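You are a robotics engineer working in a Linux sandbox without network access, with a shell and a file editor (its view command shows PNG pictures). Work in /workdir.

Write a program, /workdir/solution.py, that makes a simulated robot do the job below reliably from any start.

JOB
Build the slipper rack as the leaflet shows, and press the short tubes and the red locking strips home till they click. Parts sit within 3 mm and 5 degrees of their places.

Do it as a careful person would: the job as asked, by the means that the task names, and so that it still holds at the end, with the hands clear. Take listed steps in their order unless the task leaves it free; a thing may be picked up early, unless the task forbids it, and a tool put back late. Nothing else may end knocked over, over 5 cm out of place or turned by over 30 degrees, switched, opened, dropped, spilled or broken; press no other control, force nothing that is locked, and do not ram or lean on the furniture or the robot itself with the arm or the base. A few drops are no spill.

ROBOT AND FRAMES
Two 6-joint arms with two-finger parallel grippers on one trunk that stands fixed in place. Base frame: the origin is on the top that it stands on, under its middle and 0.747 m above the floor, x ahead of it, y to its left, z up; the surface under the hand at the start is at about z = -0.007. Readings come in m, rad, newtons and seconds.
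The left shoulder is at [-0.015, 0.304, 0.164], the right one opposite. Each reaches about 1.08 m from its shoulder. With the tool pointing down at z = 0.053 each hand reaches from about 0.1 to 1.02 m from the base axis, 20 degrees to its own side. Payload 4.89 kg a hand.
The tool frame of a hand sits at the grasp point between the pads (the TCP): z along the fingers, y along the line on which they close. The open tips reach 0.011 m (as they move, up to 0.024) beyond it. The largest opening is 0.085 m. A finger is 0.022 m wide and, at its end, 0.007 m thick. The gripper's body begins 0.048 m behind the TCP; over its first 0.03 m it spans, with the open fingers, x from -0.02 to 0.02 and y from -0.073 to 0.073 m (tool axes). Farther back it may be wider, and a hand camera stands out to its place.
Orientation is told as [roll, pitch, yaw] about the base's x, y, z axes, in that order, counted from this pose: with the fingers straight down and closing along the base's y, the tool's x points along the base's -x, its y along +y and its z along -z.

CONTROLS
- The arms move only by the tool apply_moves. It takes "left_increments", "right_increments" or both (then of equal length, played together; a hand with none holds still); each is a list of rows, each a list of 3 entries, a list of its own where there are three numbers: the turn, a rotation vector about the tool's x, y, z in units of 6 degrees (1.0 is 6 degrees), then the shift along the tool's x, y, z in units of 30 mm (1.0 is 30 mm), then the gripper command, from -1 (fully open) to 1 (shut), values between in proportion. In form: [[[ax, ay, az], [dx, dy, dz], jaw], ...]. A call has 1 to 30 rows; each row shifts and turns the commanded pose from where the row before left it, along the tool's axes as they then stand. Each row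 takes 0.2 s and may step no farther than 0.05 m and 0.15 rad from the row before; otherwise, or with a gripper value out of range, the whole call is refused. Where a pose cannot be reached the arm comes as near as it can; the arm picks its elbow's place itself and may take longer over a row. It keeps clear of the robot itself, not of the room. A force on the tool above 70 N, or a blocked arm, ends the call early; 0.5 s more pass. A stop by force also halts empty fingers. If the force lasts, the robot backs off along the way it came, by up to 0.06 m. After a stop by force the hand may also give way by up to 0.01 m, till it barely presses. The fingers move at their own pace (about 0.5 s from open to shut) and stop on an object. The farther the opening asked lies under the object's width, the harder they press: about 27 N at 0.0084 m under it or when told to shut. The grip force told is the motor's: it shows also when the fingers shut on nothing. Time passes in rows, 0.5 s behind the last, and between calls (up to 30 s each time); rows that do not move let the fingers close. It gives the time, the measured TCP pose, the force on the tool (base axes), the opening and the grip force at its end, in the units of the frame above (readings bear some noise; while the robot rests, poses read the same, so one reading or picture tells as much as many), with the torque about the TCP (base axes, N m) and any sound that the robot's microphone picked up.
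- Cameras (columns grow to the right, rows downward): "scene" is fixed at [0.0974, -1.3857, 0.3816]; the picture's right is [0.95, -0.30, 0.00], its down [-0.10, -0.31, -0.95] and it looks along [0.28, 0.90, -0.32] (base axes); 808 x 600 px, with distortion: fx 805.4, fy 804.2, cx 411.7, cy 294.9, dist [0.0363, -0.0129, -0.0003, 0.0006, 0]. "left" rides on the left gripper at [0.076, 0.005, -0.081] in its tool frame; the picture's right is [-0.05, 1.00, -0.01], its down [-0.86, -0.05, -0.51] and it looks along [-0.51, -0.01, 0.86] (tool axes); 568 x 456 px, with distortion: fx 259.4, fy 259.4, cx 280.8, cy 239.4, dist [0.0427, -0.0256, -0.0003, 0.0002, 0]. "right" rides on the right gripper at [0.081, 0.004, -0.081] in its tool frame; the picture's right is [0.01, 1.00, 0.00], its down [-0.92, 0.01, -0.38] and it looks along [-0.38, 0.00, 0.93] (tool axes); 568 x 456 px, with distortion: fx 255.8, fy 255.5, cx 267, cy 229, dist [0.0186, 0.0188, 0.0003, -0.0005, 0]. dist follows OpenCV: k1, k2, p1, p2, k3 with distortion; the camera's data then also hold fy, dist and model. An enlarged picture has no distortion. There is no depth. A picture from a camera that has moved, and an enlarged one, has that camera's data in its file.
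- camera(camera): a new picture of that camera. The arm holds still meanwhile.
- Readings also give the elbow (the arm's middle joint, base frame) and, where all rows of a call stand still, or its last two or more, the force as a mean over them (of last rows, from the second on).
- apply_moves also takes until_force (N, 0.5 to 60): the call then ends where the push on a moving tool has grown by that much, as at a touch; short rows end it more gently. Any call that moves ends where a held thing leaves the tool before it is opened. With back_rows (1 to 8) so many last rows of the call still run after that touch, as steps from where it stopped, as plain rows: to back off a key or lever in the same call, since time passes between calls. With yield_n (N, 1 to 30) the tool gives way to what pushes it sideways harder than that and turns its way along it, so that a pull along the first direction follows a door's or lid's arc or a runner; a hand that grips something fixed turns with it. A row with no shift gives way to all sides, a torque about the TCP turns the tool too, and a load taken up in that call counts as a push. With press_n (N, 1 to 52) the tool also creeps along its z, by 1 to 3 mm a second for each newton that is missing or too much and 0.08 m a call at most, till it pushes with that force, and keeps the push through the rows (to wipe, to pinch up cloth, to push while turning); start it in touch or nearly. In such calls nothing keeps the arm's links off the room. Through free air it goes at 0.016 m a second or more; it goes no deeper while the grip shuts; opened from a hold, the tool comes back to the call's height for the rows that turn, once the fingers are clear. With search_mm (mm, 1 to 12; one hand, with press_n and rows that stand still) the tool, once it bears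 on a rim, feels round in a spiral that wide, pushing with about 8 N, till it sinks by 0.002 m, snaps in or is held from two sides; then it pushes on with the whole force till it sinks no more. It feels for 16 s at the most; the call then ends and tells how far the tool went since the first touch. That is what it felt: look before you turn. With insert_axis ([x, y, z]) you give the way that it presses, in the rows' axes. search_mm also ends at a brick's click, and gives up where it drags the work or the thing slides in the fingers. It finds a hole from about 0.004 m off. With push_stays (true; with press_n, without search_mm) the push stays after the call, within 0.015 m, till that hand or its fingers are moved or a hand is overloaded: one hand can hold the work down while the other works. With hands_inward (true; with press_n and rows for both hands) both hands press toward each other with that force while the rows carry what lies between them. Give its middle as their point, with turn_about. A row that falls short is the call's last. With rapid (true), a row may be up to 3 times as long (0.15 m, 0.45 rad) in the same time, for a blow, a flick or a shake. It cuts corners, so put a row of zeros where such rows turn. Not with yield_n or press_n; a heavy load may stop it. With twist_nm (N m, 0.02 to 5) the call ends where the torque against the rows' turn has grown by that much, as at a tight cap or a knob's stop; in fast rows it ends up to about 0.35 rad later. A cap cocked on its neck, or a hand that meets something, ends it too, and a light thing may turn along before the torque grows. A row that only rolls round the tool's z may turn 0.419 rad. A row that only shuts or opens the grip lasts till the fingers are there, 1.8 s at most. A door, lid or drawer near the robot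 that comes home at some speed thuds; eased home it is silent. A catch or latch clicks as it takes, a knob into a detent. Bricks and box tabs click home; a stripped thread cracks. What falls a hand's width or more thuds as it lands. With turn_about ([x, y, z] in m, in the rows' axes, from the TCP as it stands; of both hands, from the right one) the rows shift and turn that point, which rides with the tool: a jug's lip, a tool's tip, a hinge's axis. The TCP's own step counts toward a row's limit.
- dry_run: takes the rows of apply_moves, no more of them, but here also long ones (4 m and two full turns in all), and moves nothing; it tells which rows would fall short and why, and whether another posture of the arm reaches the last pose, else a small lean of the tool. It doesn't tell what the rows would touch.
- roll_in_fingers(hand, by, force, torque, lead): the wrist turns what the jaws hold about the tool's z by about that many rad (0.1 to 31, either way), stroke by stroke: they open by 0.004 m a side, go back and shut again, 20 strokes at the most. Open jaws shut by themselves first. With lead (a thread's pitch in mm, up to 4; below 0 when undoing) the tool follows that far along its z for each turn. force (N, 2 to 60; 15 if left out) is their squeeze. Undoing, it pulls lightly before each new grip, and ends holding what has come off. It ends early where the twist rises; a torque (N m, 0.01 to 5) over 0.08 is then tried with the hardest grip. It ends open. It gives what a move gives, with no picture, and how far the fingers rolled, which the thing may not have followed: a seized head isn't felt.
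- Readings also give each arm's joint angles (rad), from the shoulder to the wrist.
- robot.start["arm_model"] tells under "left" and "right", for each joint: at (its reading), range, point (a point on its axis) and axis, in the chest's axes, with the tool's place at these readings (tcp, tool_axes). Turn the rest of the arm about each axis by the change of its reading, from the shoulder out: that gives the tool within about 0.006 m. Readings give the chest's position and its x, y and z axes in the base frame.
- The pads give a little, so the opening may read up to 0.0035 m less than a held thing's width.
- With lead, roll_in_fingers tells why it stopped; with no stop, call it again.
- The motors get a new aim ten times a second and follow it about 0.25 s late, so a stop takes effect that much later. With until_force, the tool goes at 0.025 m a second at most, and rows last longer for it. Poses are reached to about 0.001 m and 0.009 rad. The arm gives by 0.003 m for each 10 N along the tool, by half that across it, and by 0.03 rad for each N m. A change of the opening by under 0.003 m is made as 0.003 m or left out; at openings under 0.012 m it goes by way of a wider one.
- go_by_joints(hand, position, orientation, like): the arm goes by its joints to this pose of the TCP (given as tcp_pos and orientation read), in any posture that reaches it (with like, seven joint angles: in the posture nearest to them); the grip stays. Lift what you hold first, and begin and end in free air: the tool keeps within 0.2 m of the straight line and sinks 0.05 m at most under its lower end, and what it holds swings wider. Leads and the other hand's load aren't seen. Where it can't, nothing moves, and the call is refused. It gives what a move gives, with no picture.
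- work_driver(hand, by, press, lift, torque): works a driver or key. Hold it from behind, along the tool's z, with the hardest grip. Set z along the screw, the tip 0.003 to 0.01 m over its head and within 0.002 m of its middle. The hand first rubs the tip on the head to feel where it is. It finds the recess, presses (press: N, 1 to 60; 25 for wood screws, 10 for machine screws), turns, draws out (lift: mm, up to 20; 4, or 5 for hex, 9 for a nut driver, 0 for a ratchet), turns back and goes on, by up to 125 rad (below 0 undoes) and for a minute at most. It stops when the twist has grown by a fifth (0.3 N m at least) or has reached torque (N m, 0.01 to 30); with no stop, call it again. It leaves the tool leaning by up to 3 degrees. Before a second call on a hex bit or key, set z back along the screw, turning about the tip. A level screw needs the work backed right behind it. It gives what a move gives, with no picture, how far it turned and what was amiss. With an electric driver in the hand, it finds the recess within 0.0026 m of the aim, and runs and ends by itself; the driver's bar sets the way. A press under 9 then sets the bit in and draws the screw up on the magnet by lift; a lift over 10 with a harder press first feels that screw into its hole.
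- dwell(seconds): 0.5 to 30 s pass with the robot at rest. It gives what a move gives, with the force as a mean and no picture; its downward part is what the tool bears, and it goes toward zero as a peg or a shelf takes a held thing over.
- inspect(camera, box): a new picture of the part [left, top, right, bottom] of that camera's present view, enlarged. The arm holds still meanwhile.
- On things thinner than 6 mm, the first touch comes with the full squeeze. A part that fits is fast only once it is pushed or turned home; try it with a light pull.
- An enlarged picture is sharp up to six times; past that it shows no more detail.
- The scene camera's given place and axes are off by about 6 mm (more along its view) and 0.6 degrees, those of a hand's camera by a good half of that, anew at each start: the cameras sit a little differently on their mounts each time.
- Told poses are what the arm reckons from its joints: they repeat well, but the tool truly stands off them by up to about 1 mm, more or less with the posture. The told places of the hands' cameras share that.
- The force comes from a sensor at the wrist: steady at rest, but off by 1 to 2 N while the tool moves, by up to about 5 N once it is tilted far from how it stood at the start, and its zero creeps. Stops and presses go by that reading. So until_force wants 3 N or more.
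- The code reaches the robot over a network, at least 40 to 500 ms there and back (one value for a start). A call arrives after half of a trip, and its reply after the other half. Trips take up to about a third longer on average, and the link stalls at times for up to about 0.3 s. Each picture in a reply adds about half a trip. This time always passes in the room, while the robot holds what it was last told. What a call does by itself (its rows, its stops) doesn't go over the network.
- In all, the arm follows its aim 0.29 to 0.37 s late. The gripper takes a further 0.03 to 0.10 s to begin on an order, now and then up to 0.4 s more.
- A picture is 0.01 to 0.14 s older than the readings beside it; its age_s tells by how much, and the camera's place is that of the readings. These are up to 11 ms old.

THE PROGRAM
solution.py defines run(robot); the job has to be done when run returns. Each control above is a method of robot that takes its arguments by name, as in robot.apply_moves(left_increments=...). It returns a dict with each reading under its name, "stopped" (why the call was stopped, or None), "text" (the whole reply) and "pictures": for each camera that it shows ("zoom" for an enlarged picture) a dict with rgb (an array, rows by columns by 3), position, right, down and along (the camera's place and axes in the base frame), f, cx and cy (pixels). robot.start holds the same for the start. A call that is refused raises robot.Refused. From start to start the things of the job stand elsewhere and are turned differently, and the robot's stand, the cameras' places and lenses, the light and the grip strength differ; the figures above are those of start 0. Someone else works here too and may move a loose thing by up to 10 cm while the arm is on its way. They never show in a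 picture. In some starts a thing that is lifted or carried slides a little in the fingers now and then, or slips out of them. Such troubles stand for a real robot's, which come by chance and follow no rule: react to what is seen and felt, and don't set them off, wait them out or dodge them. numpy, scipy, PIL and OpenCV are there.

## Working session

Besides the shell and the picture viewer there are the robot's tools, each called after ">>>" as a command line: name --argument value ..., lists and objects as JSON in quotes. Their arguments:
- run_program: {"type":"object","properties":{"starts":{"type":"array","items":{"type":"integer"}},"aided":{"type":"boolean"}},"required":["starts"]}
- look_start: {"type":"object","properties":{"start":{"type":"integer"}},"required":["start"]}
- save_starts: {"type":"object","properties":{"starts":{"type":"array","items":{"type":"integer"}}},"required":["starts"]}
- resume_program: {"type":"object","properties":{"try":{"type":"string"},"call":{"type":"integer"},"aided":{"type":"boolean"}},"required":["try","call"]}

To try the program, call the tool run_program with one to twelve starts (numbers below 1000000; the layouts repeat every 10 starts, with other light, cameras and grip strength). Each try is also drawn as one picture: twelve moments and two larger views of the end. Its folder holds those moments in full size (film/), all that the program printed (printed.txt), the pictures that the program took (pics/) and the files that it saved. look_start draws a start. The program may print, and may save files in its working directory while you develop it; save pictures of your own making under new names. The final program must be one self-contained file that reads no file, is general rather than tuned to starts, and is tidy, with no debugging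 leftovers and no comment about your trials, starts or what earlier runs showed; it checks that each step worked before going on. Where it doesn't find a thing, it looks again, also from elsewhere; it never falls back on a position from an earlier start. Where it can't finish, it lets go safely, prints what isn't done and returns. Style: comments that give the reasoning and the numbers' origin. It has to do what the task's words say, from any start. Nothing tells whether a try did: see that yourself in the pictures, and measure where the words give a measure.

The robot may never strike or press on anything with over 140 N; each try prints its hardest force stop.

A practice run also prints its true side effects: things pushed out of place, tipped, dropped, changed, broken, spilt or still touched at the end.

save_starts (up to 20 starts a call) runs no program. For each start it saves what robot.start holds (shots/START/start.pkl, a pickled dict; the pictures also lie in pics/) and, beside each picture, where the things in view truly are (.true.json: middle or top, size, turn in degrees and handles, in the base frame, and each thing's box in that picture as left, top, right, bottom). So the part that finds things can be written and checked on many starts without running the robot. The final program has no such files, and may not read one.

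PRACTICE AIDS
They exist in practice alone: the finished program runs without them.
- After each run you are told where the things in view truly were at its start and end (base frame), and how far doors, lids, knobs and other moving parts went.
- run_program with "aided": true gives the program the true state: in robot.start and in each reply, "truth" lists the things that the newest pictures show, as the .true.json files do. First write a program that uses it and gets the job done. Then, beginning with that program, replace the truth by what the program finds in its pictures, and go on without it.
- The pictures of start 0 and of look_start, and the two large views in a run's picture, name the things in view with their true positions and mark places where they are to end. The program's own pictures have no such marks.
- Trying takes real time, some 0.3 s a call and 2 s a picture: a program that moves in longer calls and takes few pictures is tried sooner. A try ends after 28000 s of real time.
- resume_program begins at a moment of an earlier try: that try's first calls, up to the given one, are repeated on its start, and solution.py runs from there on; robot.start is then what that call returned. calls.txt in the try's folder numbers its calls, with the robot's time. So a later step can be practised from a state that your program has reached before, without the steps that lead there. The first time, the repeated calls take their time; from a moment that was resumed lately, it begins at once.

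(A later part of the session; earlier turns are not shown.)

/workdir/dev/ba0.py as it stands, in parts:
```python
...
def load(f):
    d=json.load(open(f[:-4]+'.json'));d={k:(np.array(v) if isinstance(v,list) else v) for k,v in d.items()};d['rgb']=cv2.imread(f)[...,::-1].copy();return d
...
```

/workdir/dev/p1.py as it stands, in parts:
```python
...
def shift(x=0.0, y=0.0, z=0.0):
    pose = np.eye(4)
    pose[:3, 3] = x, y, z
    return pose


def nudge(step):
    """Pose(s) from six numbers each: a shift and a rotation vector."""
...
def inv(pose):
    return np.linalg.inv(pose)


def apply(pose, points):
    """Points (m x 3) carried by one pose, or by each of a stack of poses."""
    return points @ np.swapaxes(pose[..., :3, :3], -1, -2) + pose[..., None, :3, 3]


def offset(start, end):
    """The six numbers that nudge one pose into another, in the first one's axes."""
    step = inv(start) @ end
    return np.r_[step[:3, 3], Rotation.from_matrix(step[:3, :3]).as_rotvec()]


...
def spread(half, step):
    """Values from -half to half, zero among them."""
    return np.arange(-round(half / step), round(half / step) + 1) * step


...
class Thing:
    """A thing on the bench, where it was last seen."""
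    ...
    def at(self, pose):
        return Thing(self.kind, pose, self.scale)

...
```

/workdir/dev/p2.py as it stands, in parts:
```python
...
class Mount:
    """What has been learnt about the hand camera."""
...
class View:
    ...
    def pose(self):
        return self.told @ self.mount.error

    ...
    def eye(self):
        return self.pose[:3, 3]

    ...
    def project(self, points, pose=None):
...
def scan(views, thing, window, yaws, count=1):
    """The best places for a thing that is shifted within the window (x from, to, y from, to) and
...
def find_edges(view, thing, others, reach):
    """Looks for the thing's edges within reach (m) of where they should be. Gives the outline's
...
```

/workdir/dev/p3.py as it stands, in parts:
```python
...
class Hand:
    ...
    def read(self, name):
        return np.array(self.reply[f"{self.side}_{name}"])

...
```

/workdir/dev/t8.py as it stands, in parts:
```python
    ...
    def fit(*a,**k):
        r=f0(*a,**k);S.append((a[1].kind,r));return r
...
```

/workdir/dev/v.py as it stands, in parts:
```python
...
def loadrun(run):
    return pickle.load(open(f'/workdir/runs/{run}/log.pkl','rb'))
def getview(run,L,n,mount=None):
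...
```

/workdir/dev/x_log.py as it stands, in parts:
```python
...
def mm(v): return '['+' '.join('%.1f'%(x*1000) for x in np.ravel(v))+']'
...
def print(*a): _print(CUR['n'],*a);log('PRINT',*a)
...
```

```bash
cd /workdir; sed -n 1,270p dev/p4.py
```

```text
# ------------------------------------------------------------------------- looking and travelling

CRUISE = 0.26   # hand and load travel above this; the tallest things on the bench are bottles of 0.23

# How far each of the six coordinates of a pose is in doubt.
ON_BENCH = (0.01, 0.01, 0, 0, 0, 0.05)
ASKEW = (0.01, 0.01, 0.0007, 0.003, 0.003, 0.05)       # also by the arm's own error in its present posture
FALLEN = (0.01, 0.01, 0.004, 0.05, 0.05, 0.05)
IN_HAND = (0.005, 0.0005, 0.005, 0.002, 0.05, 0.003)   # the pads leave a part free in their plane only
ENDWISE = (0.005, 0.0005, 0.0003, 0, 0.002, 0.003)     # one view of a level tube doesn't tell its height
IN_RACK = (0.002, 0.002, 0.002, 0.02, 0.02, 0.02)


class Workplace:
    """Keeps track of the things on the bench, and takes the right hand safely among them."""

    def __init__(self, robot):
        self.robot, self.hand, self.arm, self.mount = robot, Hand(robot, "right"), Arm(robot.start), Mount()
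        self.things, self.base, self.floor = [], None, -0.007
        self.load = self.hold = None   # the part in the hand, and the tool's pose in its frame

    def every(self, kind):
        return [thing for thing in self.things if thing.kind == kind]

    def besides(self, *left_out):
        return [thing for thing in self.things if thing not in left_out]

    def move(self, thing, pose):
        """Notes a thing's new pose; what stands in it has moved along."""
        for other in self.things:
            if other.on is thing:
                other.pose = pose @ inv(thing.pose) @ other.pose
        thing.pose = pose

    def load_balls(self):
        return self.load.at(inv(self.hold)).balls() if self.load else np.zeros((0, 4))

    def room(self, poses, touched=None, droop=0.0):
        opening = self.hand.opening or self.hand.read("grip_width")
        return self.arm.room(poses, opening, self.besides(self.load, touched), self.floor,
                             self.load_balls() + (0, 0, 0, droop))

    def route(self, start, goal):
        """The path up, across and down with the most room, the lower and shorter if it has enough."""
        balls = np.vstack([hand_balls(self.hand.opening), self.load_balls()])
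        lifts = [self.floor + CRUISE - (apply(pose, balls[:, :3])[:, 2] - balls[:, 3]).min() for pose in (start, goal)]
        options = []
        for extra, bow in itertools.product((0, 0.06, 0.12), (0, 0.08, 0.16)):
            first, last = (raised(pose, max(lift + extra, 0)) for pose, lift in zip((start, goal), lifts))
            stances = np.linspace(*self.arm.stances([first, last]), 40)
            stances[:, 1] += bow * np.sin(np.linspace(0, np.pi, 40))   # swings a long load wide of the arm
            across = list(self.arm.poses(stances))
            # A long part that turns in the fingers hangs up to 2 cm lower.
            options.append((self.room(across, droop=0.02), line(start, first) + across + line(last, goal)))
            if options[-1][0] > COMFORT:
                break
        return max(options, key=lambda option: round(option[0], 3))[1]

    def travel(self, goal):
        """Takes the hand to a pose if there is a free way. Gives whether there was."""
        start = self.hand.aim
        near = length((goal - start)[:2, 3]) < 0.1 and length(offset(start, goal)[3:]) < 0.6
        path = line(start, goal)
        if not near or self.room(path) < 0.9 * min(self.room([start, goal]), COMFORT):
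            path = self.route(start, goal)
        if self.room(path) < min(0, self.room([start]) - 0.001) or not self.hand.reaches(path):
            return False
        self.hand.follow(path, 0.03 if self.load else 0.04)
        if length(self.hand.read("wrist_force")) > 2 * TOUCH:   # it leans on something that wasn't seen
            self.hand.follow(path[::-1], 0.03)
            return False
        return True

    def view_of(self, picture):
        return View(picture, camera_pose(picture) @ inv(self.arm.camera), self.hand.read("grip_width"), self.mount)

    def look(self):
        return self.view_of(self.robot.camera(camera="right")["pictures"]["right"])

    def enlarged(self, view, points):
        """A sharper view of that part of the present view in which the points lie."""
        pixels, size = view.project(points), np.array(view.light.shape[::-1])
        half = size * min(((np.ptp(pixels, axis=0) + 60) / size).max(), 1) / 2
        middle = np.clip((pixels.min(0) + pixels.max(0)) / 2, half, size - half)
        box = [int(value) for value in (*middle - half, *middle + half)]
        picture = self.robot.inspect(camera="right", box=box)["pictures"]["zoom"]
        # It comes with a colour cast of its own.
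        gains = view.rgb[box[1]:box[3], box[0]:box[2]].mean((0, 1)) / np.mean(picture["rgb"], (0, 1))
        return self.view_of({**picture, "rgb": picture["rgb"] * gains})

    def look_at(self, spot, height, yaw=0.0, slant=0.0):
        """A view of a spot (x, y) on the bench in a list, empty if the hand can't get there. The spot
        comes to lie a little above the picture's middle, clear of the fingers."""
        tilt = np.arctan2(-self.arm.camera[0, 2], self.arm.camera[2, 2]) - 0.17
        for outward, higher in ((0, 0), (0.06, 0.03), (-0.08, 0.03), (0.14, 0.06)):
            eye = [*spot[:2], self.floor] + (height + higher) * (Z - np.tan(slant) * turn(Z, yaw)[:3, 0])
            pose = (flat(*eye + outward * X, yaw) @ turn(Y, tilt - slant) @ DOWN @ shift(*-self.arm.camera[:3, 3]))
            if self.room([pose]) > 0 and self.travel(pose):
                return [self.look()]
        return []

    def track(self, thing, views, freedom=ON_BENCH):
        """Refits a thing near where it was. Gives whether it is there."""
        bars = [bar for bar in self.every("bar") if bar.on is thing]
        if thing is self.base:
            self.move(thing, flat(*thing.pose[:2, 3], self.floor, yaw_of(thing.pose)))
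            freedom = ASKEW
        freedom = (np.reshape(freedom, (2, 3)) @ np.abs(thing.pose[:3, :3])).ravel()   # into the thing's own axes
        best, best_pose = 0.55, None
        for step in (shift(), shift(0.004), shift(-0.004), shift(0, 0.004), shift(0, -0.004)):
            trial = thing.at(step @ thing.pose)
            share = fit(views, trial, freedom, self.besides(thing, thing.on, *bars), (0.005, 0.003, 0.002, 0.001),
                        [bar.at(step @ bar.pose) for bar in bars]).max()
            if share > best + 0.03:
                best, best_pose = share, trial.pose
            if share > 0.9:
                break
        if best_pose is not None:
            self.move(thing, best_pose)
        return best_pose is not None

    def sightings(self, thing, views, window, yaws, count):
        """Things like this one on the bench within the window that are none of the others, the plainest first."""
        found = []
        for _, pose in scan(views, thing, window, yaws, count):
            trial = thing.at(pose)
            share = fit(views, trial, ON_BENCH, (), (0.008, 0.005, 0.003, 0.002, 0.001)).max()
            if share > 0.6:
                found.append((share + scores(views, trial, trial.pose[None], 0)[0], trial))
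        known = [other for other in self.every(thing.kind) if other is not thing]
        fresh = []
        for _, trial in sorted(found, key=lambda pair: -pair[0]):
            if gaps(trial.pose[None, :3, 3], 0, known + fresh)[0] > 0.004:
                fresh.append(trial)
        return fresh

    def views_round(self, spot, points, height):
        """Enlarged views of the points around a spot from up to three sides, as a fallen part's height
        has to be told by parallax. They are taken between the shoulder, which would hide it, and the wall."""
        x, y = np.clip(spot[0] - 0.05, 0.2, 0.38), spot[1] - 0.05
        return [self.enlarged(view, points) for outward, slant in ((0, 0), (0.12, 0.3), (0.12, -0.15))
                for view in self.look_at((x + outward, y), height, -np.pi / 2, slant)]

    def likeness(self, trial, views, others):
        """Fits a part that may have fallen. Gives how well it suits the views, from 0 to about 1.7."""
        reaches = (0.008, 0.005, 0.003, 0.002, 0.001)[2 * (channel_of(trial) == "steel"):]   # gleams mislead from afar
        mark = fit(views, trial, FALLEN, others, reaches).mean()
        # Slats, rails and the other parts have the same straight edges, but it can't lie inside them.
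        middle = np.linspace(*trial.ends(), 9)
        inside = np.median(gaps(middle, 0, [other for other in others if other.kind != "clutter"])) < 0.003
        sunk = middle[:, 2].min() < self.floor + 0.001
        return 0 if inside or sunk else mark + scores(views, trial, trial.pose[None], 0)[0]

    def find_part(self, part, views, window, guesses):
        """Finds a part at one of the guessed poses, or lying any way within the window; the likeliest
        places get a closer look. Gives whether it did."""
        others = self.besides(part)
        lying = part.at(shift(z=self.floor + RODS.get(part.kind, (0, 0))[1] * part.scale))
        found = scan(views[:1], lying, window, spread(np.pi if part.kind == "bar" else 1.6, 0.02), 24)
        if part.kind == "post":   # it may lean in its hole
            foot = shift(POST_HALF * part.scale)
            leans = inv(foot) @ nudge([(0, 0, 0, 0, *lean) for lean in itertools.product(spread(0.22, 0.02), repeat=2)]) @ foot
            guesses = [best_of(views, part.at(pose), pose @ leans, 1.0) for pose in guesses]
        trials = [part.at(pose) for pose in [*guesses, *(propped(views, part.at(pose)) for _, pose in found)]]
        marks = np.array([self.likeness(trial, views, others) for trial in trials])
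        for trial in [trials[i] for i in np.argsort(-marks)[:3] if marks[i] > 0.7]:
            close = self.views_round(trial.pose[:2, 3], trial.ends(), 0.38)
            if len(close) > 1 and self.likeness(trial, close, others) > 1.12:
                part.pose, part.on = trial.pose, None
                if np.abs(part.ends() - lying.ends())[:, 2].max() < 0.004:
                    part.pose = flat(*part.pose[:2, 3], 0, yaw_of(part.pose)) @ lying.pose
                return True
        return False

    def find_shifted(self, thing, views, window):
        """Finds a thing that stands on the bench as before, within the window. Gives whether it did."""
        for found in self.sightings(thing, views, window, spread(0.8, 0.025), 4)[:1]:
            self.move(thing, found.pose)
        return self.track(thing, views)

    def locate(self, thing, spot=None, guesses=()):
        """Looks for a thing that isn't where it was, from three sides and then farther afield: someone
        may have moved it by 10 cm, or it has fallen and rolled. Its neighbours may have been knocked."""
        spot = thing.pose[:2, 3] if spot is None else spot
        for step in ((0, 0), (-0.1, 0.25), (-0.1, -0.25), (0.15, 0.1), (0.15, -0.1), (-0.18, 0), (0, 0.5), (0, -0.5)):
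            x, y = np.clip(spot + step, (0.12, -1.05), (0.5, 0.08))   # short of wall and left hand
            half = 0.12 + length(thing.ends()[0] - thing.pose[:3, 3])
            corners = np.array([(x + a * half, y + b * half, self.floor) for a, b in CORNERS])
            views = self.views_round((x, y), corners, 0.44)
            if len(views) < 2:
                continue
            window = (x - 0.18, x + 0.18, y - 0.18, y + 0.18)
            for other in self.besides(thing, self.load):
                if (not other.on and other.kind in BULK and length(other.pose[:2, 3] - (x, y)) < 0.16
                        and not self.track(other, views)):
                    self.find_shifted(other, views, window)
            if (self.find_part(thing, views, window, [thing.pose, *guesses]) if thing.kind in ENGAGEMENT
                    else self.find_shifted(thing, views, window)):
                return
        raise Missing(f"a {thing.kind} was not found")

    def take_stock(self, views):
        """Finds everything else in the views, once the base is known. Gives whether all is there."""
        k, (x, y) = self.base.scale, self.base.pose[:2, 3]
        self.things, bench = [self.base], (0.05, 0.6, -1.05, 0.15)
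        for kind, number, window, turns in (("holder", 1, bench, 1.6), ("rest", 1, bench, 1.6), ("bar", 2, bench, np.pi),
                                            ("strip", 2, bench, 1.6),
                                            ("leaflet", 1, (x + 0.11, x + 0.35, y - 0.3, y + 0.3), 0.4)):
            found = self.sightings(Thing(kind, shift(z=self.floor), k), views, window, spread(turns, 0.025), 8)[:number]
            self.things += found
        for holder in self.every("holder"):
            self.things += [Thing("post", holder.pose @ shift(i * HOLDER_PITCH * k, 0, (HOLDER_FLOOR + POST_HALF) * k)
                                  @ UPRIGHT, k, holder) for i in (-1.5, -0.5, 0.5, 1.5)]
        for rest in self.every("rest"):
            self.things += [Thing("tube", rest.pose @ shift(0, i * REST_PITCH * k, REST_TOP * k), k, rest)
                            for i in range(-2, 3)]
        return len(self.things) == 17

    def calibrate(self, views, height_doubt):
        """Fits the base, the kit's scale, the bench's height and the camera's mount to views of the
        base. Gives whether they all agree."""
        base, (x, y) = self.base, self.base.pose[:2, 3]
        window = (x - 0.05, x + 0.05, y - 0.05, y + 0.05)   # at first they differ by up to a slat's width
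        for _ in range(2):
            seen_at = [scan([view], base, window, spread(0.08, 0.02))[0][1] for view in views]
            shares = fit(views, base, (0.02, 0.02, height_doubt, 0, 0, 0.1), self.every("post"),
                         (0.008, 0.008, 0.005, 0.003, 0.002, 0.001, 0.001), seen_at=seen_at)
            if shares.min() > 0.6:
                break
        self.floor = base.pose[2, 3]
        return shares.min() > 0.6

    def survey(self):
        """Finds the kit, and learns the camera's errors from views of the base from many sides."""
        self.hand.go(raised(self.hand.aim, max(0.36 - self.hand.aim[2, 3], 0)))
        for attempt in range(3):
            views = [view for y, yaw in ((-0.98, -1.57), (-0.8, 0), (-0.6, 0), (-0.37, 0), (-0.1, 0))
                     for view in self.look_at((0.3 + 0.03 * attempt, y + 0.04 * attempt), 0.46, yaw, 0.05)]
            (_, pose), k = max(((scan(views[-2:-1], Thing("base", shift(z=self.floor), k), (0.15, 0.55, -0.6, -0.15),
                                      spread(0.8, 0.03))[0], k) for k in np.arange(0.88, 1.13, 0.03)),
                               key=lambda option: option[0][0])
            self.base = base = Thing("base", pose, k)
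            self.calibrate(views[-3:], 0.005)
            self.take_stock(views)
            slanted = [view for yaw, slant in ((1.57, 0.4), (1.57, -0.2), (-1.57, 0.5), (-1.57, -0.2))
                       for view in self.look_at(base.pose[:2, 3] + [0.03, 0], 0.41, yaw, slant)]
            if len(slanted) > 2 and self.calibrate(views[-3:] + slanted, 0.02) and self.take_stock(views):
                slats = apply(base.pose, np.array([[(i * SLAT_PITCH, 0, SLAT_TOP) for i in range(-2, 3)]]) * base.scale)
                self.mount.cast = float(np.median([sample(view.tint, view.project(slats)) for view in slanted]))
                leaflet = self.every("leaflet")[0]
                self.things.append(Clutter(views + slanted, self.besides(leaflet), leaflet, self.arm.shoulder))
                return
            self.mount.error = np.eye(4)
        raise Missing("not all of the kit was found")


# -------------------------------------------------------------------------------------- building

CLEAR = 0.07      # this far over a grasp, the fingers are clear of the part and the camera sees it
HOVER = 0.018     # this far over the mouth of its place, a part is clear of it even if it has slid
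SEATED = 0.0035   # a part that has missed its place lies at least 6 mm too high, the pins' height


class Builder(Workplace):
    """Builds the rack, and takes up a step again if it didn't work."""

    def __init__(self, robot):
        super().__init__(robot)
```

```bash
cd /workdir; sed -n 270,540p dev/p4.py; cat dev/sv.py dev/x_log.py dev/x_drop.py
```

```text
        super().__init__(robot)
        self.site, self.leeway = None, LEAFLET_PUSH   # where to build, and how far the leaflet may still go
        self.picked_from = None                       # where the last part was picked up
        self.fallen = None                            # a part that is astray, and the spot where it fell

    def push_leaflet(self, distance):
        """Pushes the leaflet back with both finger tips, low down so that it doesn't tip. They ride up
        its slope as they go, so as not to wedge it against the bench."""
        leaflet, hand = self.every("leaflet")[0], self.hand
        back, (inward, _, upward) = leaflet.pose[:3, 0], (leaflet.pose @ LEAFLET_FACE)[:3, :3].T
        hand.open_to(0.085)
        for height, tilt in itertools.product((0.045, 0.06, 0.08), (0, 0.2)):
            touch = (leaflet.pose @ shift(height * np.tan(LEAFLET_LEAN), 0, height) @ turn(Y, tilt) @ DOWN
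                     @ shift(0.011, 0, -0.011))   # the open tips' corner
            start, end = shift(*-0.008 * back) @ touch, shift(*distance * (back + 0.5 * upward)) @ touch
            if self.room(line(start, end), leaflet) > 0.01 and self.travel(raised(start, 0.03)):
                if not hand.feel([start], TOUCH):
                    hand.feel([end], 2 * TOUCH)
                    moved = (hand.pose - touch)[:3, 3] @ inward / (back @ inward)
                    self.move(leaflet, leaflet.pose @ shift(moved))
                    self.leeway -= max(moved, 0)
                hand.go(raised(hand.aim, 0.04))
                return

    def make_room(self):
        """Slides the base out of the shoulder housing's sweep."""
        base, hand, leaflet = self.base, self.hand, self.every("leaflet")[0]
        for attempt in range(7):
            loose = [thing for thing in self.besides(base, leaflet) if thing.on is not base]
            leeway = self.leeway if self.leeway > 0.004 and attempt < 3 else 0
            site, push = choose_site(base, leaflet, leeway, loose, self.arm.shoulder)
            if push:
                self.push_leaflet(push)
                continue
            if length(base.ends() - base.at(site).ends()).max() > 0.004:
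                self.grip(base, site)
                hand.feel([site @ inv(base.pose) @ hand.aim], 2 * TOUCH)
                self.release()
                if not self.track(base, [self.look()]):
                    self.locate(base)
            if length(base.ends() - base.at(site).ends()).max() < 0.005:
                self.site = site
                return
        raise Trouble("the base didn't slide")

    def plan(self, part, goal):
        """The easiest grasp that the controller agrees to: the hold, and the turns of part and goal that suit it."""
        verdicts = {}
        for _, hold, start, end in grasps(self.arm, part, goal, self.besides(part), self.floor)[:40]:
            for pose in (start @ hold, end @ hold):
                if pose.tobytes() not in verdicts:
                    verdicts[pose.tobytes()] = self.hand.reaches(self.route(self.hand.aim, pose))
                if not verdicts[pose.tobytes()]:
                    break
            else:
                return hold, inv(part.pose) @ start, inv(goal) @ end
        raise Trouble(f"no grasp of a {part.kind} is within reach")

    def grip(self, part, goal):
        """Shuts the fingers on a part so that it can be taken to the goal. Gives the turn of the goal
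        that suits the hold."""
        hand = self.hand
        hold, same, suited = self.plan(part, goal)
        hand.opening = approach_width(part)
        above = raised(part.pose @ same @ hold, CLEAR)
        if not self.travel(above):
            raise Trouble(f"there is no way to a {part.kind}")
        view = self.look()
        sought = part.on or part   # steel shows faint edges, so a tube is placed by the stand that it is in
        if self.track(sought, [view]):
            grasp, sought = part.pose @ same @ hold @ inv(view.tool) @ hand.aim, part
            if (not hand.feel([raised(grasp, CLEAR - 0.008), grasp], TOUCH)
                    and abs(hand.open_to(0) - WIDTH[part.kind] * part.scale) < 0.004):
                part.pose, part.on = part.pose @ same, None
                # The pads centre and align the part, but leave it as it lay within their plane.
                self.hold = hold @ nudge(offset(part.pose @ hold, hand.pose) * [1, 0, 1, 0, 1, 0])
                self.load, self.picked_from, hand.holds = part, part.pose, True
                return suited
            hand.open_to(approach_width(part))
            hand.go(above)
        self.locate(sought)
        raise Trouble(f"a {part.kind} was not where it had been")

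    def release(self):
        hand, part = self.hand, self.load
        self.move(part, hand.pose @ inv(self.hold))
        self.load, hand.holds = None, False
        hand.open_to(approach_width(part))
        hand.go(raised(hand.aim, CLEAR), 0.02)

    def free_hand(self):
        """After a step that went wrong: puts the part back where it came from, or finds where it fell."""
        part, hand = self.load, self.hand
        if part and (part is self.base or hand.clicked):
            self.release()
        elif part and hand.holds:
            hand.go(raised(hand.aim, 0.03), 0.015)
            self.travel(raised(self.picked_from @ self.hold, 0.04))
            hand.feel([raised(hand.aim, self.floor - hand.aim[2, 3])], TOUCH)
            self.release()
        elif part:   # till it is found, the arm keeps clear of where it most likely is
            self.load, self.fallen, part.pose = None, (part, hand.pose[:2, 3]), self.picked_from
        if self.fallen:
            self.locate(*self.fallen, [self.base.pose @ self.open_places()[0].pose])
            self.fallen = None

    def gauge(self, part, view):
        """Measures a part that is, or just was, in the fingers, in which it may have slid."""
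        if part.kind in RODS:
            ends = sorted(part.ends(), key=lambda end: length(end - view.eye))
            freedom, span = (IN_HAND, 1) if part.kind == "post" else (ENDWISE, 0.17)
            view = self.enlarged(view, ends[0] + np.outer((-0.04, span), ends[1] - ends[0]))
            for _ in range(2):
                place_by_ends(view, part, freedom)
                share = fit([view], part, freedom, (), (0.002, 0.0015, 0.001, 0.0005))[0]
        else:
            slides = list(itertools.product(spread(0.016, 0.002), [0], spread(0.012, 0.002), [0], spread(0.2, 0.04), [0]))
            slid = part.at(best_of([view], part, part.pose @ nudge(slides), 2.0))
            share, slid_share = (fit([view], trial, IN_HAND)[0] for trial in (part, slid))
            if slid_share > share:
                part.pose, share = slid.pose, slid_share
        return share > 0.5

    def height_over(self, goal):
        """How far the hand is above where it would be with its load at the goal."""
        return (self.hand.pose - goal @ self.hold)[2, 3]

    def lower_tube(self, goal, grip):
        """A long tube has under 1 mm of play at each end. So its far end goes in first, a little short
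        of the notch's wall; then it is drawn toward that wall till the near end drops in too."""
        hand, k = self.hand, self.load.scale
        goal = goal @ (roll := turn(X, -np.arctan2(goal[2, 1], goal[2, 2])))
        grip, lift = inv(roll) @ grip, NOTCH_DEPTH * k + 0.002
        slanted = shift(z=lift / 2) @ turn(Y, lift / (2 * TUBE_HALF * k))
        path = [goal @ shift(-0.003, 0, lift) @ slanted @ grip, goal @ shift(-0.003) @ slanted @ grip]
        for inward in np.arange(0, 0.005, 0.001):
            hand.feel(path + [goal @ shift(inward) @ slanted @ grip, goal @ shift(inward, 0, -0.005) @ grip],
                      TOUCH, 0.003)
            if self.height_over(goal @ inv(roll)) < SEATED:
                return
            hand.go(raised(hand.aim, 0.004), rest=0)
            path = []

    def set_in(self, slot):
        """Lowers the load into its place, told in the base's frame."""
        part, hand, base = self.load, self.hand, self.base
        engagement = ENGAGEMENT[part.kind] * part.scale
        for attempt in range(7):
            if not self.travel(raised(base.pose @ slot @ self.hold, engagement + HOVER)):
                raise Trouble(f"there is no way to the place of a {part.kind}")
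            view = self.look()
            part.pose = view.tool @ inv(self.hold)
            if self.gauge(part, view):
                self.hold = inv(part.pose) @ view.tool
            part.pose = view.tool @ inv(self.hold)
            if not self.track(base, [view]):
                self.locate(base)
                continue
            goal, grip = base.pose @ slot, inv(part.pose) @ hand.aim
            error = offset(part.pose, raised(goal, engagement + HOVER))
            if length(error[:3]) + 0.1 * length(error[3:]) > 0.007 + 0.001 * attempt:
                continue
            if part.kind == "tube":
                self.lower_tube(goal, grip)
            else:
                hand.feel([raised(goal, height) @ grip for height in (engagement + 0.01, -0.006)], TOUCH, 0.003)
            if hand.clicked or self.height_over(goal) < SEATED:
                return
            hand.go(raised(goal, engagement + 0.01) @ grip, 0.01, 0)
        raise Trouble(f"a {part.kind} didn't go in")

    def check_seat(self, part, slot):
        """Looks at a part that has been let go: it has to lie in its place."""
        base, view = self.base, self.look()
        self.track(base, [view])
        place = part.at(base.pose @ slot)
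        part.pose = place.pose
        if part.kind == "tube":   # an end that is 2 mm out leaves the other lying on the notch's wall
            fits = not self.gauge(part, view) or abs(offset(place.pose, part.pose)[0]) < 0.0023
        else:
            fits = self.track(part, [view], IN_RACK) and length(part.ends() - place.ends()).max() < SEATED
        if not fits:
            raise Trouble(f"a {part.kind} doesn't lie in its place")

    def press_on(self, spot):
        """Presses on a spot with the tips of the shut fingers."""
        hand = self.hand
        yaw = np.arctan2(-hand.aim[0, 1], hand.aim[1, 1])
        hand.open_to(0)
        for tilt, spin in itertools.product((0, 0.2, -0.2, 0.4, -0.4), sorted(spread(np.pi, np.pi / 8), key=abs)):
            touch = flat(*spot, yaw + spin) @ DOWN @ turn(Y, tilt) @ shift(z=-TIP)
            if self.room([raised(touch, 0.01)]) > 0 and self.travel(raised(touch, 0.02)):
                hand.feel([raised(touch, -0.005)], TOUCH, 0.003)
                hand.press()
                hand.go(raised(touch, 0.04))
                return

    def build_in(self, part, slot):
        """Takes a part to its place, told in the base's frame, and presses it home if it has to click."""
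        hand, base = self.hand, self.base
        if not hand.clicked:
            slot = slot @ self.grip(part, base.pose @ slot)
            hand.go(raised(hand.aim, 0.045), 0.015, rest=0)
            self.set_in(slot)
            if part.kind == "post":   # the grip passes on 25 to 30 N before it slips
                hand.press()
            self.release()
        if not hand.clicked and part.kind != "post":
            self.check_seat(part, slot)
        part.pose = base.pose @ slot
        if part.kind in ("post", "strip"):
            top = part.pose[:3, 3] + (POST_HALF if part.kind == "post" else STRIP_TOP) * part.scale * Z
            for along in (0, 0) if part.kind == "post" else (0, SOCKET_X, -SOCKET_X, 0):
                if not hand.clicked:
                    self.press_on(top + along * part.scale * part.pose[:3, 0])
            if not hand.clicked:
                raise Trouble(f"a {part.kind} didn't click")
        part.on, hand.clicked = base, False

    def open_places(self):
        """The places that no part is built into yet, in building order and in the base's frame."""
        return rack_parts(self.base.at(np.eye(4)))[sum(thing.on is self.base for thing in self.things):]

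    def build(self):
        self.survey()
        for place in self.open_places():
            tried = []
            for tries_left in range(6, -1, -1):
                try:
                    self.free_hand()
                    if self.site is None or length(offset(self.site, self.base.pose)[:3]) > 0.015:
                        self.make_room()
                    # A stray part comes first, as it may be in the way; one that failed thrice, last.
                    part = min((thing for thing in self.every(place.kind) if thing.on is not self.base),
                               key=lambda thing: (tried.count(thing) // 3, thing not in tried, bool(thing.on)))
                    tried.append(part)
                    self.build_in(part, place.pose)
                    break
                except (Trouble, self.robot.Refused) as trouble:
                    if not tries_left:
                        raise
                    print(f"Trying again: {trouble}.")

    def stand_clear(self):
        if self.hand.holds:
            self.free_hand()
        self.hand.go(raised(self.hand.aim, max(0.36 - self.hand.aim[2, 3], 0)))


def park_left(robot):
    """The left hand starts over the long tubes; it goes up and to its own side."""
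    left = Hand(robot, "left")
    up = raised(left.aim, max(0.38 - left.aim[2, 3], 0))
    left.follow(line(left.aim, up) + line(up, shift(0.42, 0.33, 0.4) @ DOWN))


def run(robot):
    builder = Builder(robot)
    for steps in ((lambda: park_left(robot), builder.build), (builder.stand_clear,)):
        try:
            for step in steps:
                step()
        except (Trouble, Missing, robot.Refused) as trouble:
            print(f"Giving up: {trouble}.")
    missing = [place.kind for place in builder.open_places()] if builder.base else ["all parts"]
    print(f"Not built in: {', '.join(missing)}." if missing else "The rack is built.")
exec(open('/workdir/dev/s.py').read());import json,glob
_t=open('/workdir/dev/t0.py').read();exec(_t[_t.index('def draw'):]);_t=open('/workdir/dev/v.py').read();exec(_t[_t.index('def loadrun'):_t.index('if __name__')])


# ---- dev hooks
import pickle, time, traceback, sys
np.set_printoptions(precision=4, suppress=True, linewidth=200)
LOG=[];QUIET=[];FINDS=[];FITS=[];PICS={};STATE={};CUR={'n':0,'B':None,'truth':None}
def log(*a): LOG.append('%3d '%CUR['n']+' '.join(str(x) for x in a))
def mm(v): return '['+' '.join('%.1f'%(x*1000) for x in np.ravel(v))+']'
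TN={'bar':'side bar','strip':'locking strip','holder':'tube holder','rest':'tube rest','tube':'long tube','post':'short tube','leaflet':'leaflet','base':'slipper rack base'}
def terr(th):
    c=[t for t in CUR['truth'] or [] if t['name']==TN[th.kind]]
    if not c: return ''
    p=apply(th.pose,np.array([{'base':(0,0,.02),'bar':(0,0,.02),'strip':(0,0,.006),'holder':(0,0,.013),'rest':(0,0,.009),'leaflet':(.0965/th.scale,0,.1325/th.scale)}.get(th.kind,(0,0,0))])*th.scale)[0]
    t=min(c,key=lambda t:length(p-t['centre']));return 'TRUE-ERR '+mm(p-t['centre'])+(' tilt %s'%t['tilt'] if t.get('tilt') and th.kind!='tube' else ' dz %.0f'%(1000*np.diff(t['foot_top_z'])[0]) if th.kind=='tube' else '')
class Spy:
    def __init__(s,r): s.r=r;s.start=r.start;s.Refused=r.Refused
    def __getattr__(s,name):
        f=getattr(s.r,name)
        def g(**k):
            CUR['n']+=1
            if CUR['n']>900: raise RuntimeError('call cap')
            r=f(**k)
            if name in('camera','inspect'): CUR['truth']=r.get('truth')
            if name=='dry_run' and 'right hand would fall short' in r: log('DRY',str(r['right hand would fall short'])[:150])
            if name=='apply_moves':
                h=[t for t in r['text'].splitlines() if t.startswith('heard') or 'leant' in t]
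                if h or r['stopped'] or 'until_force' in k: log('  mv',mm(r['right_tcp_pos']),'F',np.round(r['right_wrist_force'],1),'T',np.round(r['right_ft_torque'],2),'w',mm(r['right_grip_width']),h or '',(r['stopped'] or '').replace('stopped in row','row').replace('(right hand)','').replace('the force on the tool changed','F')[:(20 if 'force on' in (r['stopped'] or '') else 200)])
            return r
        return g
_vi=View.__init__
def _v(self,picture,tool,opening,mount):
    _vi(self,picture,tool,opening,mount);self.n=CUR['n'];PICS[self.n]=(tool,float(opening))
View.__init__=_v
_fit=fit
def fit(views,thing,freedom,others=(),*a,**k):
    p=thing.pose;r=_fit(views,thing,freedom,others,*a,**k);who=sys._getframe(1).f_code.co_name
    if who!='sightings':
        if not QUIET: log('  fit',who,thing.kind,r.round(2),mm(offset(p,thing.pose)),terr(thing),'prior '+terr(thing.at(p))[9:] if who=='gauge' else '')
        FITS.append(dict(share=r,n=[v.n for v in views],who=who,kind=thing.kind,k=thing.scale,before=p,after=thing.pose,mount=views[0].mount.error,freedom=freedom,others=[(o.kind,o.pose) for o in others]))
    return r
def snapshot(B):
    ix=lambda t:None if t is None else B.things.index(t)
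    d={k:v for k,v in B.__dict__.items() if k not in('robot','hand','arm','mount','things','base','load','fallen')}
    return dict(d=pickle.loads(pickle.dumps(d)),things=[{**t.__dict__,'on':ix(t.on)} for t in B.things],load=ix(B.load),fallen=B.fallen and (ix(B.fallen[0]),B.fallen[1]),mount=B.mount.error,cast=B.mount.cast,hand={k:v for k,v in B.hand.__dict__.items() if k not in('robot','reply')},shoulder=B.arm.shoulder,camera=B.arm.camera,reply={k:v for k,v in B.hand.reply.items() if k not in('pictures','truth')})
def wrap(cls,name,quiet=False):
    f=getattr(cls,name)
    def g(self,*a,**k):
        CUR['B']=self
        if name in('build_in','free_hand'): STATE[CUR['n']]=snapshot(self)
        d=' '.join(x.kind if isinstance(x,Thing) else x if isinstance(x,str) else mm(x[:3,3]) if getattr(x,'shape',0)==(4,4) else '' for x in a)
        p=a[0].pose if a and isinstance(a[0],Thing) else None
        if not quiet: log('>',name,d)
        r=f(self,*a,**k)
        if name=='plan': log('  hold',mm(r[0][:3,3]),'stance',self.arm.stances([a[0].pose@r[1]@r[0],a[1]@r[2]@r[0]]).round(2).tolist())
        elif name=='locate': log('  locate',d,r,mm(offset(p,a[0].pose)),terr(a[0]))
        elif name=='take_stock': log('  stock',r,[(t.kind,mm(t.pose[:2,3])) for t in self.things if t.on is None],'k %.4f'%self.base.scale,mm(self.floor))
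        elif r is False or r is np.False_: log('  FAILED',name,d)
        return r
    setattr(cls,name,g)
for _n in ('push_leaflet','make_room','build_in','set_in','press_on'): wrap(Builder,_n)
for _n in ('plan','locate','travel','take_stock','track','free_hand'): wrap(Builder,_n,True)
_ho=Builder.height_over
def ho(self,g):
    r=_ho(self,g);log('  over',self.load.kind,mm(r));return r
Builder.height_over=ho
_gauge=Builder.gauge
def gauge(self,part,view):
    p=part.pose;QUIET.append(1);r=_gauge(self,part,view);QUIET.pop()
    log('  gauge' if self.load else '  seat',part.kind,r,FITS[-1]['share'].round(2),mm(offset(p,part.pose)),terr(part));return r
Builder.gauge=gauge
_lk=Builder.likeness;MARKS=[]
def lk(self,trial,views,others):
    QUIET.append(1);r=_lk(self,trial,views,others);QUIET.pop();MARKS.append((views[0].n,r,FITS[-1]['share'].round(2),mm(trial.pose[:3,3]),terr(trial)));return r
Builder.likeness=lk
_fp=Builder.find_part
def fp(self,part,views,window,guesses):
    MARKS.clear();FINDS.append(dict(n=[v.n for v in views],window=window,guesses=guesses,part=self.things.index(part),state=snapshot(self),truth=CUR['truth']))
    log('  truly',[(mm(t['centre']),t.get('tilt')) for t in CUR['truth'] or [] if t['name']==TN[part.kind] and all(length(o.pose[:2,3]-t['centre'][:2])>.005 for o in self.every(part.kind) if o is not part)])
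    r=_fp(self,part,views,window,guesses)
    log('  find',part.kind,r,' | '.join('%.2f %s'%(x[1],x[3]) for x in sorted([m for m in MARKS if m[0]==views[0].n],key=lambda m:-m[1])[:4]))
    for m in MARKS:
        if m[0]!=views[0].n: log('    close %d %.2f %s %s %s'%m)
    return r
Builder.find_part=fp
_print=print
def print(*a): _print(CUR['n'],*a);log('PRINT',*a)
_run=run
def run(robot):
    t=time.time()
    try: _run(Spy(robot))
    except Exception: print(traceback.format_exc())
    finally:
        open('log.txt','w').write('\n'.join(LOG)+'\n');pickle.dump(dict(finds=FINDS,fits=FITS,pics=PICS,state=STATE),open('log.pkl','wb'));print('calls',CUR['n'],'real %.0fs'%(time.time()-t))

# ---- dev: let go of each part once during the lift
_si=Builder.set_in;DROPPED=[];DROPKINDS=globals().get('DROPKINDS',('post','bar','tube','strip'))
def si(self,slot):
    p=self.load
    if p not in DROPPED and p.kind in DROPKINDS:
        DROPPED.append(p);rng=np.random.default_rng(int(abs(self.floor)*1e8)+len(DROPPED));h=rng.uniform(-.02,.07)
        log('  INDUCED DROP',p.kind,mm(h+.045));a=rng.uniform(0,7);self.hand.go(shift(.02*np.cos(a),.02*np.sin(a),h)@self.hand.aim,rest=0)
        self.hand.opening=WIDTH[p.kind]+.004;self.hand.send([raised(self.hand.aim,z) for z in (.01,.02,.03,.04)]);self.hand.open_to(0)
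    return _si(self,slot)
Builder.set_in=si
```

```bash
cd /workdir; cat > dev/t9.py <<'EOF'
exec(open('/workdir/dev/sv.py').read())
from scipy.optimize import least_squares
run=sys.argv[1]
L=loadrun(run);L['fits']=[dict(mount=np.eye(4))];V=[getview(run,L,n) for n in list(L['pics'])[:9]]
M=Mount()
for v in V: v.mount=M
V=V[2:]
(_, pose), k = max(((scan(V[1:2], Thing("base", shift(z=-.007), k), (0.15, 0.55, -0.6, -0.15),spread(0.8, 0.03))[0], k) for k in np.arange(0.88, 1.13, 0.03)),key=lambda o:o[0][0])
base=Thing('base',pose,k);x,y=pose[:2,3];print(k,mm(pose[:3,3]))
C=[]
for v in V:
    b=base.at(scan([v],base,(x-.05,x+.05,y-.05,y+.05),spread(.08,.02))[0][1])
    s=fit([v],b,(.02,.02,.02,.05,.05,.1),(),(.008,.005,.003,.002,.001,.001))
    w,p,n,pl=find_edges(v,b,[],.001);ok=(pl>.5)&(np.abs(((v.project(w)-p)*n).sum(1))<1)
    C.append((apply(inv(b.pose),w)[ok]/k,p[ok],n[ok]));print(v.n if hasattr(v,'n') else '',s,mm(offset(base.pose,b.pose)),ok.sum(),mm(v.eye),v.pose[:3,2].round(2))
def res(u):
    M.error=nudge(u[5:11]);P=pose@nudge([*u[:3],0,0,u[3]])
    return [((v.project(apply(P,c[0]*k*(1+u[4])))-c[1])*c[2]).sum(1) for v,c in zip(V,C)]
r=least_squares(lambda u:np.concatenate(res(u)+[u[5:11]/.02]),np.zeros(11),x_scale=.01)
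print(mm(r.x),[float(np.sqrt((e**2).mean()).round(2)) for e in res(r.x)], 'k',k*(1+r.x[4]))
EOF
export OMP_NUM_THREADS=1; python3 dev/t9.py 021_start44; python3 dev/t9.py 021_start41; python3 dev/t8.py 021_start44 021_start41
```

```text
0.9700000000000001 [294.0 -436.0 -7.0]
11 [1.] [-3.7 1.4 -7.3 -13.2 9.4 5.6] 332 [277.8 -600.5 453.5] [ 0.22  0.01 -0.98]
14 [1.] [0.2 -0.8 -5.3 -11.6 4.0 6.3] 332 [276.7 -370.6 452.5] [ 0.22  0.01 -0.98]
17 [1.] [5.2 0.4 -4.6 -0.4 -1.0 6.4] 194 [277.2 -100.5 452.7] [ 0.22  0.02 -0.98]
20 [1.] [-2.8 4.0 -6.3 -8.4 4.5 3.8] 328 [326.3 -605.3 403.8] [-0.01  0.54 -0.84]
23 [1.] [3.3 1.7 -4.2 -9.4 -8.0 6.7] 303 [326.5 -349.4 403.3] [-0.01 -0.03 -1.  ]
27 [1.] [0.0 -0.6 -4.0 -6.6 2.6 2.7] 332 [325.2 -208.2 403.6] [ 0.02 -0.62 -0.78]
30 [0.919] [-5.6 4.0 -7.0 -1.5 11.0 9.5] 303 [326.2 -515.8 403.4] [ 0.01  0.03 -1.  ]
[-1.2 2.5 -1.0 -14.0 -1.7 1.4 0.7 -4.1 0.2 -2.2 17.8] [0.52, 0.66, 0.32, 1.78, 1.55, 1.58, 1.48] k 0.9683347050796933
1.0 [370.0 -316.0 -7.0]
11 [1.] [-1.4 0.4 -1.3 -7.0 -2.2 -2.9] 314 [276.7 -600.9 452.4] [ 0.22  0.07 -0.97]
14 [1.] [0.3 -0.0 0.8 -7.1 -1.3 -4.1] 317 [276.7 -370.8 452.6] [ 0.22  0.07 -0.97]
17 [1.] [1.5 -0.3 2.7 -5.9 -2.7 -3.5] 331 [276.5 -99.6 452.6] [ 0.21  0.06 -0.98]
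20 [1.] [-1.2 4.2 1.4 6.0 -7.7 -6.5] 332 [398.5 -488.3 406.2] [-0.07  0.54 -0.84]
23 [1.] [-1.4 5.6 -0.1 4.5 -3.5 -2.3] 323 [398.5 -232.6 406.3] [-0.06 -0.03 -1.  ]
27 [1.] [-5.9 -0.8 2.4 -4.4 9.6 -7.2] 332 [397.6 -91.7 406.8] [ 0.07 -0.62 -0.78]
30 [1.] [-5.3 -2.5 -0.1 -3.4 5.7 -2.5] 332 [397.6 -397.9 406.7] [ 0.06  0.03 -1.  ]
[-3.3 1.7 -1.6 -9.3 -1.8 -0.5 -2.6 2.6 2.3 5.8 7.3] [0.21, 0.24, 0.2, 0.22, 0.23, 0.26, 0.2] k 0.9982128050337961
021_start44 False [0.72 1.   1.   0.21 0.99 0.35 0.85] [3.2 4.0 6.8 1.8 2.5 5.9 3.1 12.2] k0.9753 [-6.9] [0.0 0.0 0.0 0.0 0.0 0.0] 15s
021_start41 True [1. 1. 1. 1. 1. 1. 1.] [0.2 0.5 1.4 0.3 0.4 0.6 0.7 1.8] k0.9981 [-8.7] [-0.6 -2.6 2.7 2.5 5.9 7.3] 26s
```

```bash
cd /workdir; ls runs/021_start44/pics | head -30; python3 - <<'EOF'
import json,glob
for f in sorted(glob.glob('runs/021_start44/pics/*.json'))[:13]:
    print(f[-16:],json.load(open(f)))
EOF
sed -n 1,34p runs/021_start44/calls.txt | cut -c1-200; cat dev/v.py | head -30
```

```text
000_left.json
000_left.png
000_right.json
000_right.png
000_scene.json
000_scene.png
006_right.json
006_right.png
010_right.json
010_right.png
013_right.json
013_right.png
017_right.json
017_right.png
020_right.json
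020_right.png
024_right.json
024_right.png
028_right.json
028_right.png
033_right.json
033_right.png
036_right.json
036_right.png
040_right.json
040_right.png
043_right.json
043_right.png
047_right.json
047_right.png
cs/000_left.json {'position': [0.3073, -0.0683, 0.3935], 'right': [-0.0505, 0.998, 0.0379], 'down': [0.9274, 0.0328, 0.3726], 'along': [0.3706, 0.054, -0.9272], 'f': 271.2, 'cx': 282.1, 'cy': 232.7, 'fy': 271.1, 'dist': [0.0153, 0.0056, 0.0006, 0.0003, 0], 'model': 'radial', 'age_s': 0.027}
s/000_right.json {'position': [0.2699, -0.8925, 0.3938], 'right': [0.0018, 0.9999, 0.0104], 'down': [0.9004, -0.0062, 0.435], 'along': [0.4351, 0.0086, -0.9003], 'f': 283.3, 'cx': 276.4, 'cy': 232.2, 'fy': 282.9, 'dist': [0.0811, -0.0308, -0.0009, -0.0002, 0], 'model': 'radial', 'age_s': 0.038}
s/000_scene.json {'position': [-0.126, -1.4164, 0.3284], 'right': [0.8934, -0.4494, 0.0], 'down': [-0.1157, -0.23, -0.9663], 'along': [0.4342, 0.8632, -0.2575], 'f': 770.5, 'cx': 398.4, 'cy': 298.2, 'fy': 768.5, 'dist': [0.0551, -0.0161, 0.0003, -0.0002, 0], 'model': 'radial', 'age_s': 0.044}
s/006_right.json {'position': [0.3001, -0.9566, 0.4531], 'right': [0.9999, -0.0073, 0.0153], 'down': [-0.0105, -0.9751, 0.2212], 'along': [0.0132, -0.2213, -0.9752], 'f': 283.3, 'cx': 276.4, 'cy': 232.2, 'fy': 282.9, 'dist': [0.0811, -0.0308, -0.0009, -0.0002, 0], 'model': 'radial', 'age_s': 0.028}
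s/010_right.json {'position': [0.2776, -0.8009, 0.4531], 'right': [0.0069, 0.9998, 0.0166], 'down': [0.9765, -0.0103, 0.2154], 'along': [0.2155, 0.0147, -0.9764], 'f': 283.3, 'cx': 276.4, 'cy': 232.2, 'fy': 282.9, 'dist': [0.0811, -0.0308, -0.0009, -0.0002, 0], 'model': 'radial', 'age_s': 0.054}
s/013_right.json {'position': [0.2778, -0.6005, 0.4535], 'right': [0.0069, 0.9999, 0.0153], 'down': [0.976, -0.0101, 0.2176], 'along': [0.2177, 0.0134, -0.9759], 'f': 283.3, 'cx': 276.4, 'cy': 232.2, 'fy': 282.9, 'dist': [0.0811, -0.0308, -0.0009, -0.0002, 0], 'model': 'radial', 'age_s': 0.033}
s/017_right.json {'position': [0.2767, -0.3706, 0.4525], 'right': [0.0033, 0.9999, 0.0136], 'down': [0.9758, -0.0062, 0.2187], 'along': [0.2188, 0.0125, -0.9757], 'f': 283.3, 'cx': 276.4, 'cy': 232.2, 'fy': 282.9, 'dist': [0.0811, -0.0308, -0.0009, -0.0002, 0], 'model': 'radial', 'age_s': 0.032}
s/020_right.json {'position': [0.2772, -0.1005, 0.4527], 'right': [0.0068, 0.9998, 0.0175], 'down': [0.9752, -0.0105, 0.2209], 'along': [0.2211, 0.0156, -0.9751], 'f': 283.3, 'cx': 276.4, 'cy': 232.2, 'fy': 282.9, 'dist': [0.0811, -0.0308, -0.0009, -0.0002, 0], 'model': 'radial', 'age_s': 0.03}
s/024_right.json {'position': [0.3263, -0.6053, 0.4038], 'right': [-0.9999, 0.0033, 0.0175], 'down': [0.0121, 0.842, 0.5393], 'along': [-0.0129, 0.5394, -0.8419], 'f': 283.3, 'cx': 276.4, 'cy': 232.2, 'fy': 282.9, 'dist': [0.0811, -0.0308, -0.0009, -0.0002, 0], 'model': 'radial', 'age_s': 0.045}
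s/028_right.json {'position': [0.3265, -0.3494, 0.4033], 'right': [-0.9999, 0.0144, 0.0107], 'down': [0.0141, 0.9995, -0.0284], 'along': [-0.0112, -0.0283, -0.9995], 'f': 283.3, 'cx': 276.4, 'cy': 232.2, 'fy': 282.9, 'dist': [0.0811, -0.0308, -0.0009, -0.0002, 0], 'model': 'radial', 'age_s': 0.054}
s/033_right.json {'position': [0.3252, -0.2082, 0.4036], 'right': [0.9998, 0.0078, 0.018], 'down': [-0.005, -0.783, 0.6221], 'along': [0.0189, -0.6221, -0.7828], 'f': 283.3, 'cx': 276.4, 'cy': 232.2, 'fy': 282.9, 'dist': [0.0811, -0.0308, -0.0009, -0.0002, 0], 'model': 'radial', 'age_s': 0.031}
s/036_right.json {'position': [0.3262, -0.5158, 0.4034], 'right': [0.9999, -0.01, 0.0113], 'down': [-0.0096, -0.9996, -0.0282], 'along': [0.0116, 0.0281, -0.9995], 'f': 283.3, 'cx': 276.4, 'cy': 232.2, 'fy': 282.9, 'dist': [0.0811, -0.0308, -0.0009, -0.0002, 0], 'model': 'radial', 'age_s': 0.053}
s/040_right.json {'position': [0.3287, -0.917, 0.4529], 'right': [0.9998, -0.0083, 0.0161], 'down': [-0.0116, -0.976, 0.2174], 'along': [0.014, -0.2175, -0.9759], 'f': 283.3, 'cx': 276.4, 'cy': 232.2, 'fy': 282.9, 'dist': [0.0811, -0.0308, -0.0009, -0.0002, 0], 'model': 'radial', 'age_s': 0.043}
1 4.1 s apply_moves
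2 6.2 s apply_moves
3 6.3 s dry_run
4 10.6 s apply_moves
5 10.6 s camera
6 10.8 s dry_run
7 15.1 s apply_moves
8 15.1 s camera
9 15.2 s dry_run
10 18.1 s apply_moves
11 18.2 s camera
12 18.3 s dry_run
13 21.2 s apply_moves
14 21.3 s camera
15 21.4 s dry_run
16 24.5 s apply_moves
17 24.5 s camera
18 39.0 s dry_run
19 43.2 s apply_moves
20 43.3 s camera
21 43.4 s dry_run
22 46.3 s apply_moves
23 46.4 s camera
24 46.5 s dry_run
25 53.2 s apply_moves
26 54.1 s apply_moves
27 54.2 s camera
28 54.3 s dry_run
29 57.4 s apply_moves
30 57.5 s camera
31 57.7 s dry_run
32 61.6 s apply_moves
33 61.7 s camera
34 61.8 s dry_run
exec(open('/workdir/dev/t0.py').read())
def loadrun(run):
    return pickle.load(open(f'/workdir/runs/{run}/log.pkl','rb'))
def getview(run,L,n,mount=None):
    F=sorted(glob.glob(f'/workdir/runs/{run}/pics/*.png'),key=lambda g:int(g.split('/')[-1].split('_')[0]));f=F[len(F)-len(L['pics'])+list(L['pics']).index(n)]
    p=json.load(open(f[:-4]+'.json'));p['rgb']=cv2.imread(f)[...,::-1].copy();m=Mount()
    m.error=L['fits'][-1]['mount'] if mount is None else mount
    if 'zoom' in f:
        w=getview(run,L,list(L['pics'])[list(L['pics']).index(n)-1]);z=View(p,*L['pics'][n],m);g=np.dstack(np.meshgrid(np.arange(0,568,4),np.arange(0,456,4)))
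        q=w.project(apply(z.pose,np.dstack([(g-z.centre)/z.focal,g[...,0]*0+1])));p['rgb']=np.clip(p['rgb']*(sample(w.rgb,q).mean((0,1))/p['rgb'].mean((0,1))),0,255).round().astype(np.uint8)
    m.cast=(list(L['state'].values())+[{}])[0].get('cast',.035)
    v=View(p,*L['pics'][n],m);v.raw=p['rgb'];v.n=n;return v
if __name__=='__main__':
    # v.py run cols zoom n n n   (negative n: no overlay)
    run=sys.argv[1];L=loadrun(run);ims=[]
    for n in map(int,sys.argv[4:]):
        v=getview(run,L,abs(n));im=draw(v,[Thing(f['kind'],f['after'],f['k']) for f in L['fits'] if n in f['n']],float(sys.argv[3]));cv2.putText(im,str(n),(3,14),0,.5,(0,255,255));ims.append(im)
    show(ims,int(sys.argv[2]))
```

```bash
cd /workdir; export OMP_NUM_THREADS=1; for r in 019_start34 019_start30 019_start31 019_start33 019_start35 019_start38 019_start39 019_start42; do echo $r $(python3 dev/t9.py $r | tail -1); done
```

```text
019_start34 [-3.4 -1.7 -1.9 -1.4 -2.9 -1.5 -0.5 -1.5 7.4 -1.9 -0.8] [0.24, 0.23, 0.22, 0.25, 0.25, 0.29, 0.23] k 0.9671962518952826
019_start30 [-5.6 2.0 0.5 11.3 -10.4 -1.2 -3.5 -1.7 3.3 2.9 -0.8] [0.2, 0.22, 0.22, 0.28, 0.25, 0.29, 0.23] k 1.0786453038882418
019_start31 [3.3 -3.4 -0.8 -8.7 -2.4 -1.5 2.5 2.7 0.8 -6.7 1.5] [0.2, 0.21, 0.21, 0.28, 0.29, 0.32, 0.26] k 0.9976073096176165
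019_start33 [2.5 0.2 -4.0 7.0 -5.2 1.7 3.5 -1.2 -0.1 -2.2 3.0] [0.23, 0.23, 0.25, 0.28, 0.23, 0.34, 0.24] k 0.964984626537769
019_start35 [1.3 0.8 -0.9 -4.1 -1.9 -1.5 1.2 -3.9 -2.2 2.5 -2.0] [0.21, 0.22, 0.21, 0.24, 0.19, 0.27, 0.2] k 0.9382602737611334
019_start38 [2.3 -0.7 2.2 -2.6 -20.3 -1.7 -0.9 6.6 -2.5 -2.4 5.3] [0.2, 0.23, 0.25, 0.21, 0.22, 0.27, 0.24] k 1.038460208003483
019_start39 [-3.5 -2.6 -2.0 -1.0 -1.8 -3.4 -1.7 4.5 5.0 -1.7 -3.9] [0.23, 0.23, 0.28, 0.28, 0.31, 0.32, 0.29] k 0.9382996678626084
019_start42 [2.8 -1.5 0.9 -16.1 1.0 -0.1 1.7 -2.9 -2.3 -5.3 2.8] [0.27, 0.23, 0.24, 0.25, 0.27, 0.3, 0.23] k 1.0009756739235096
```

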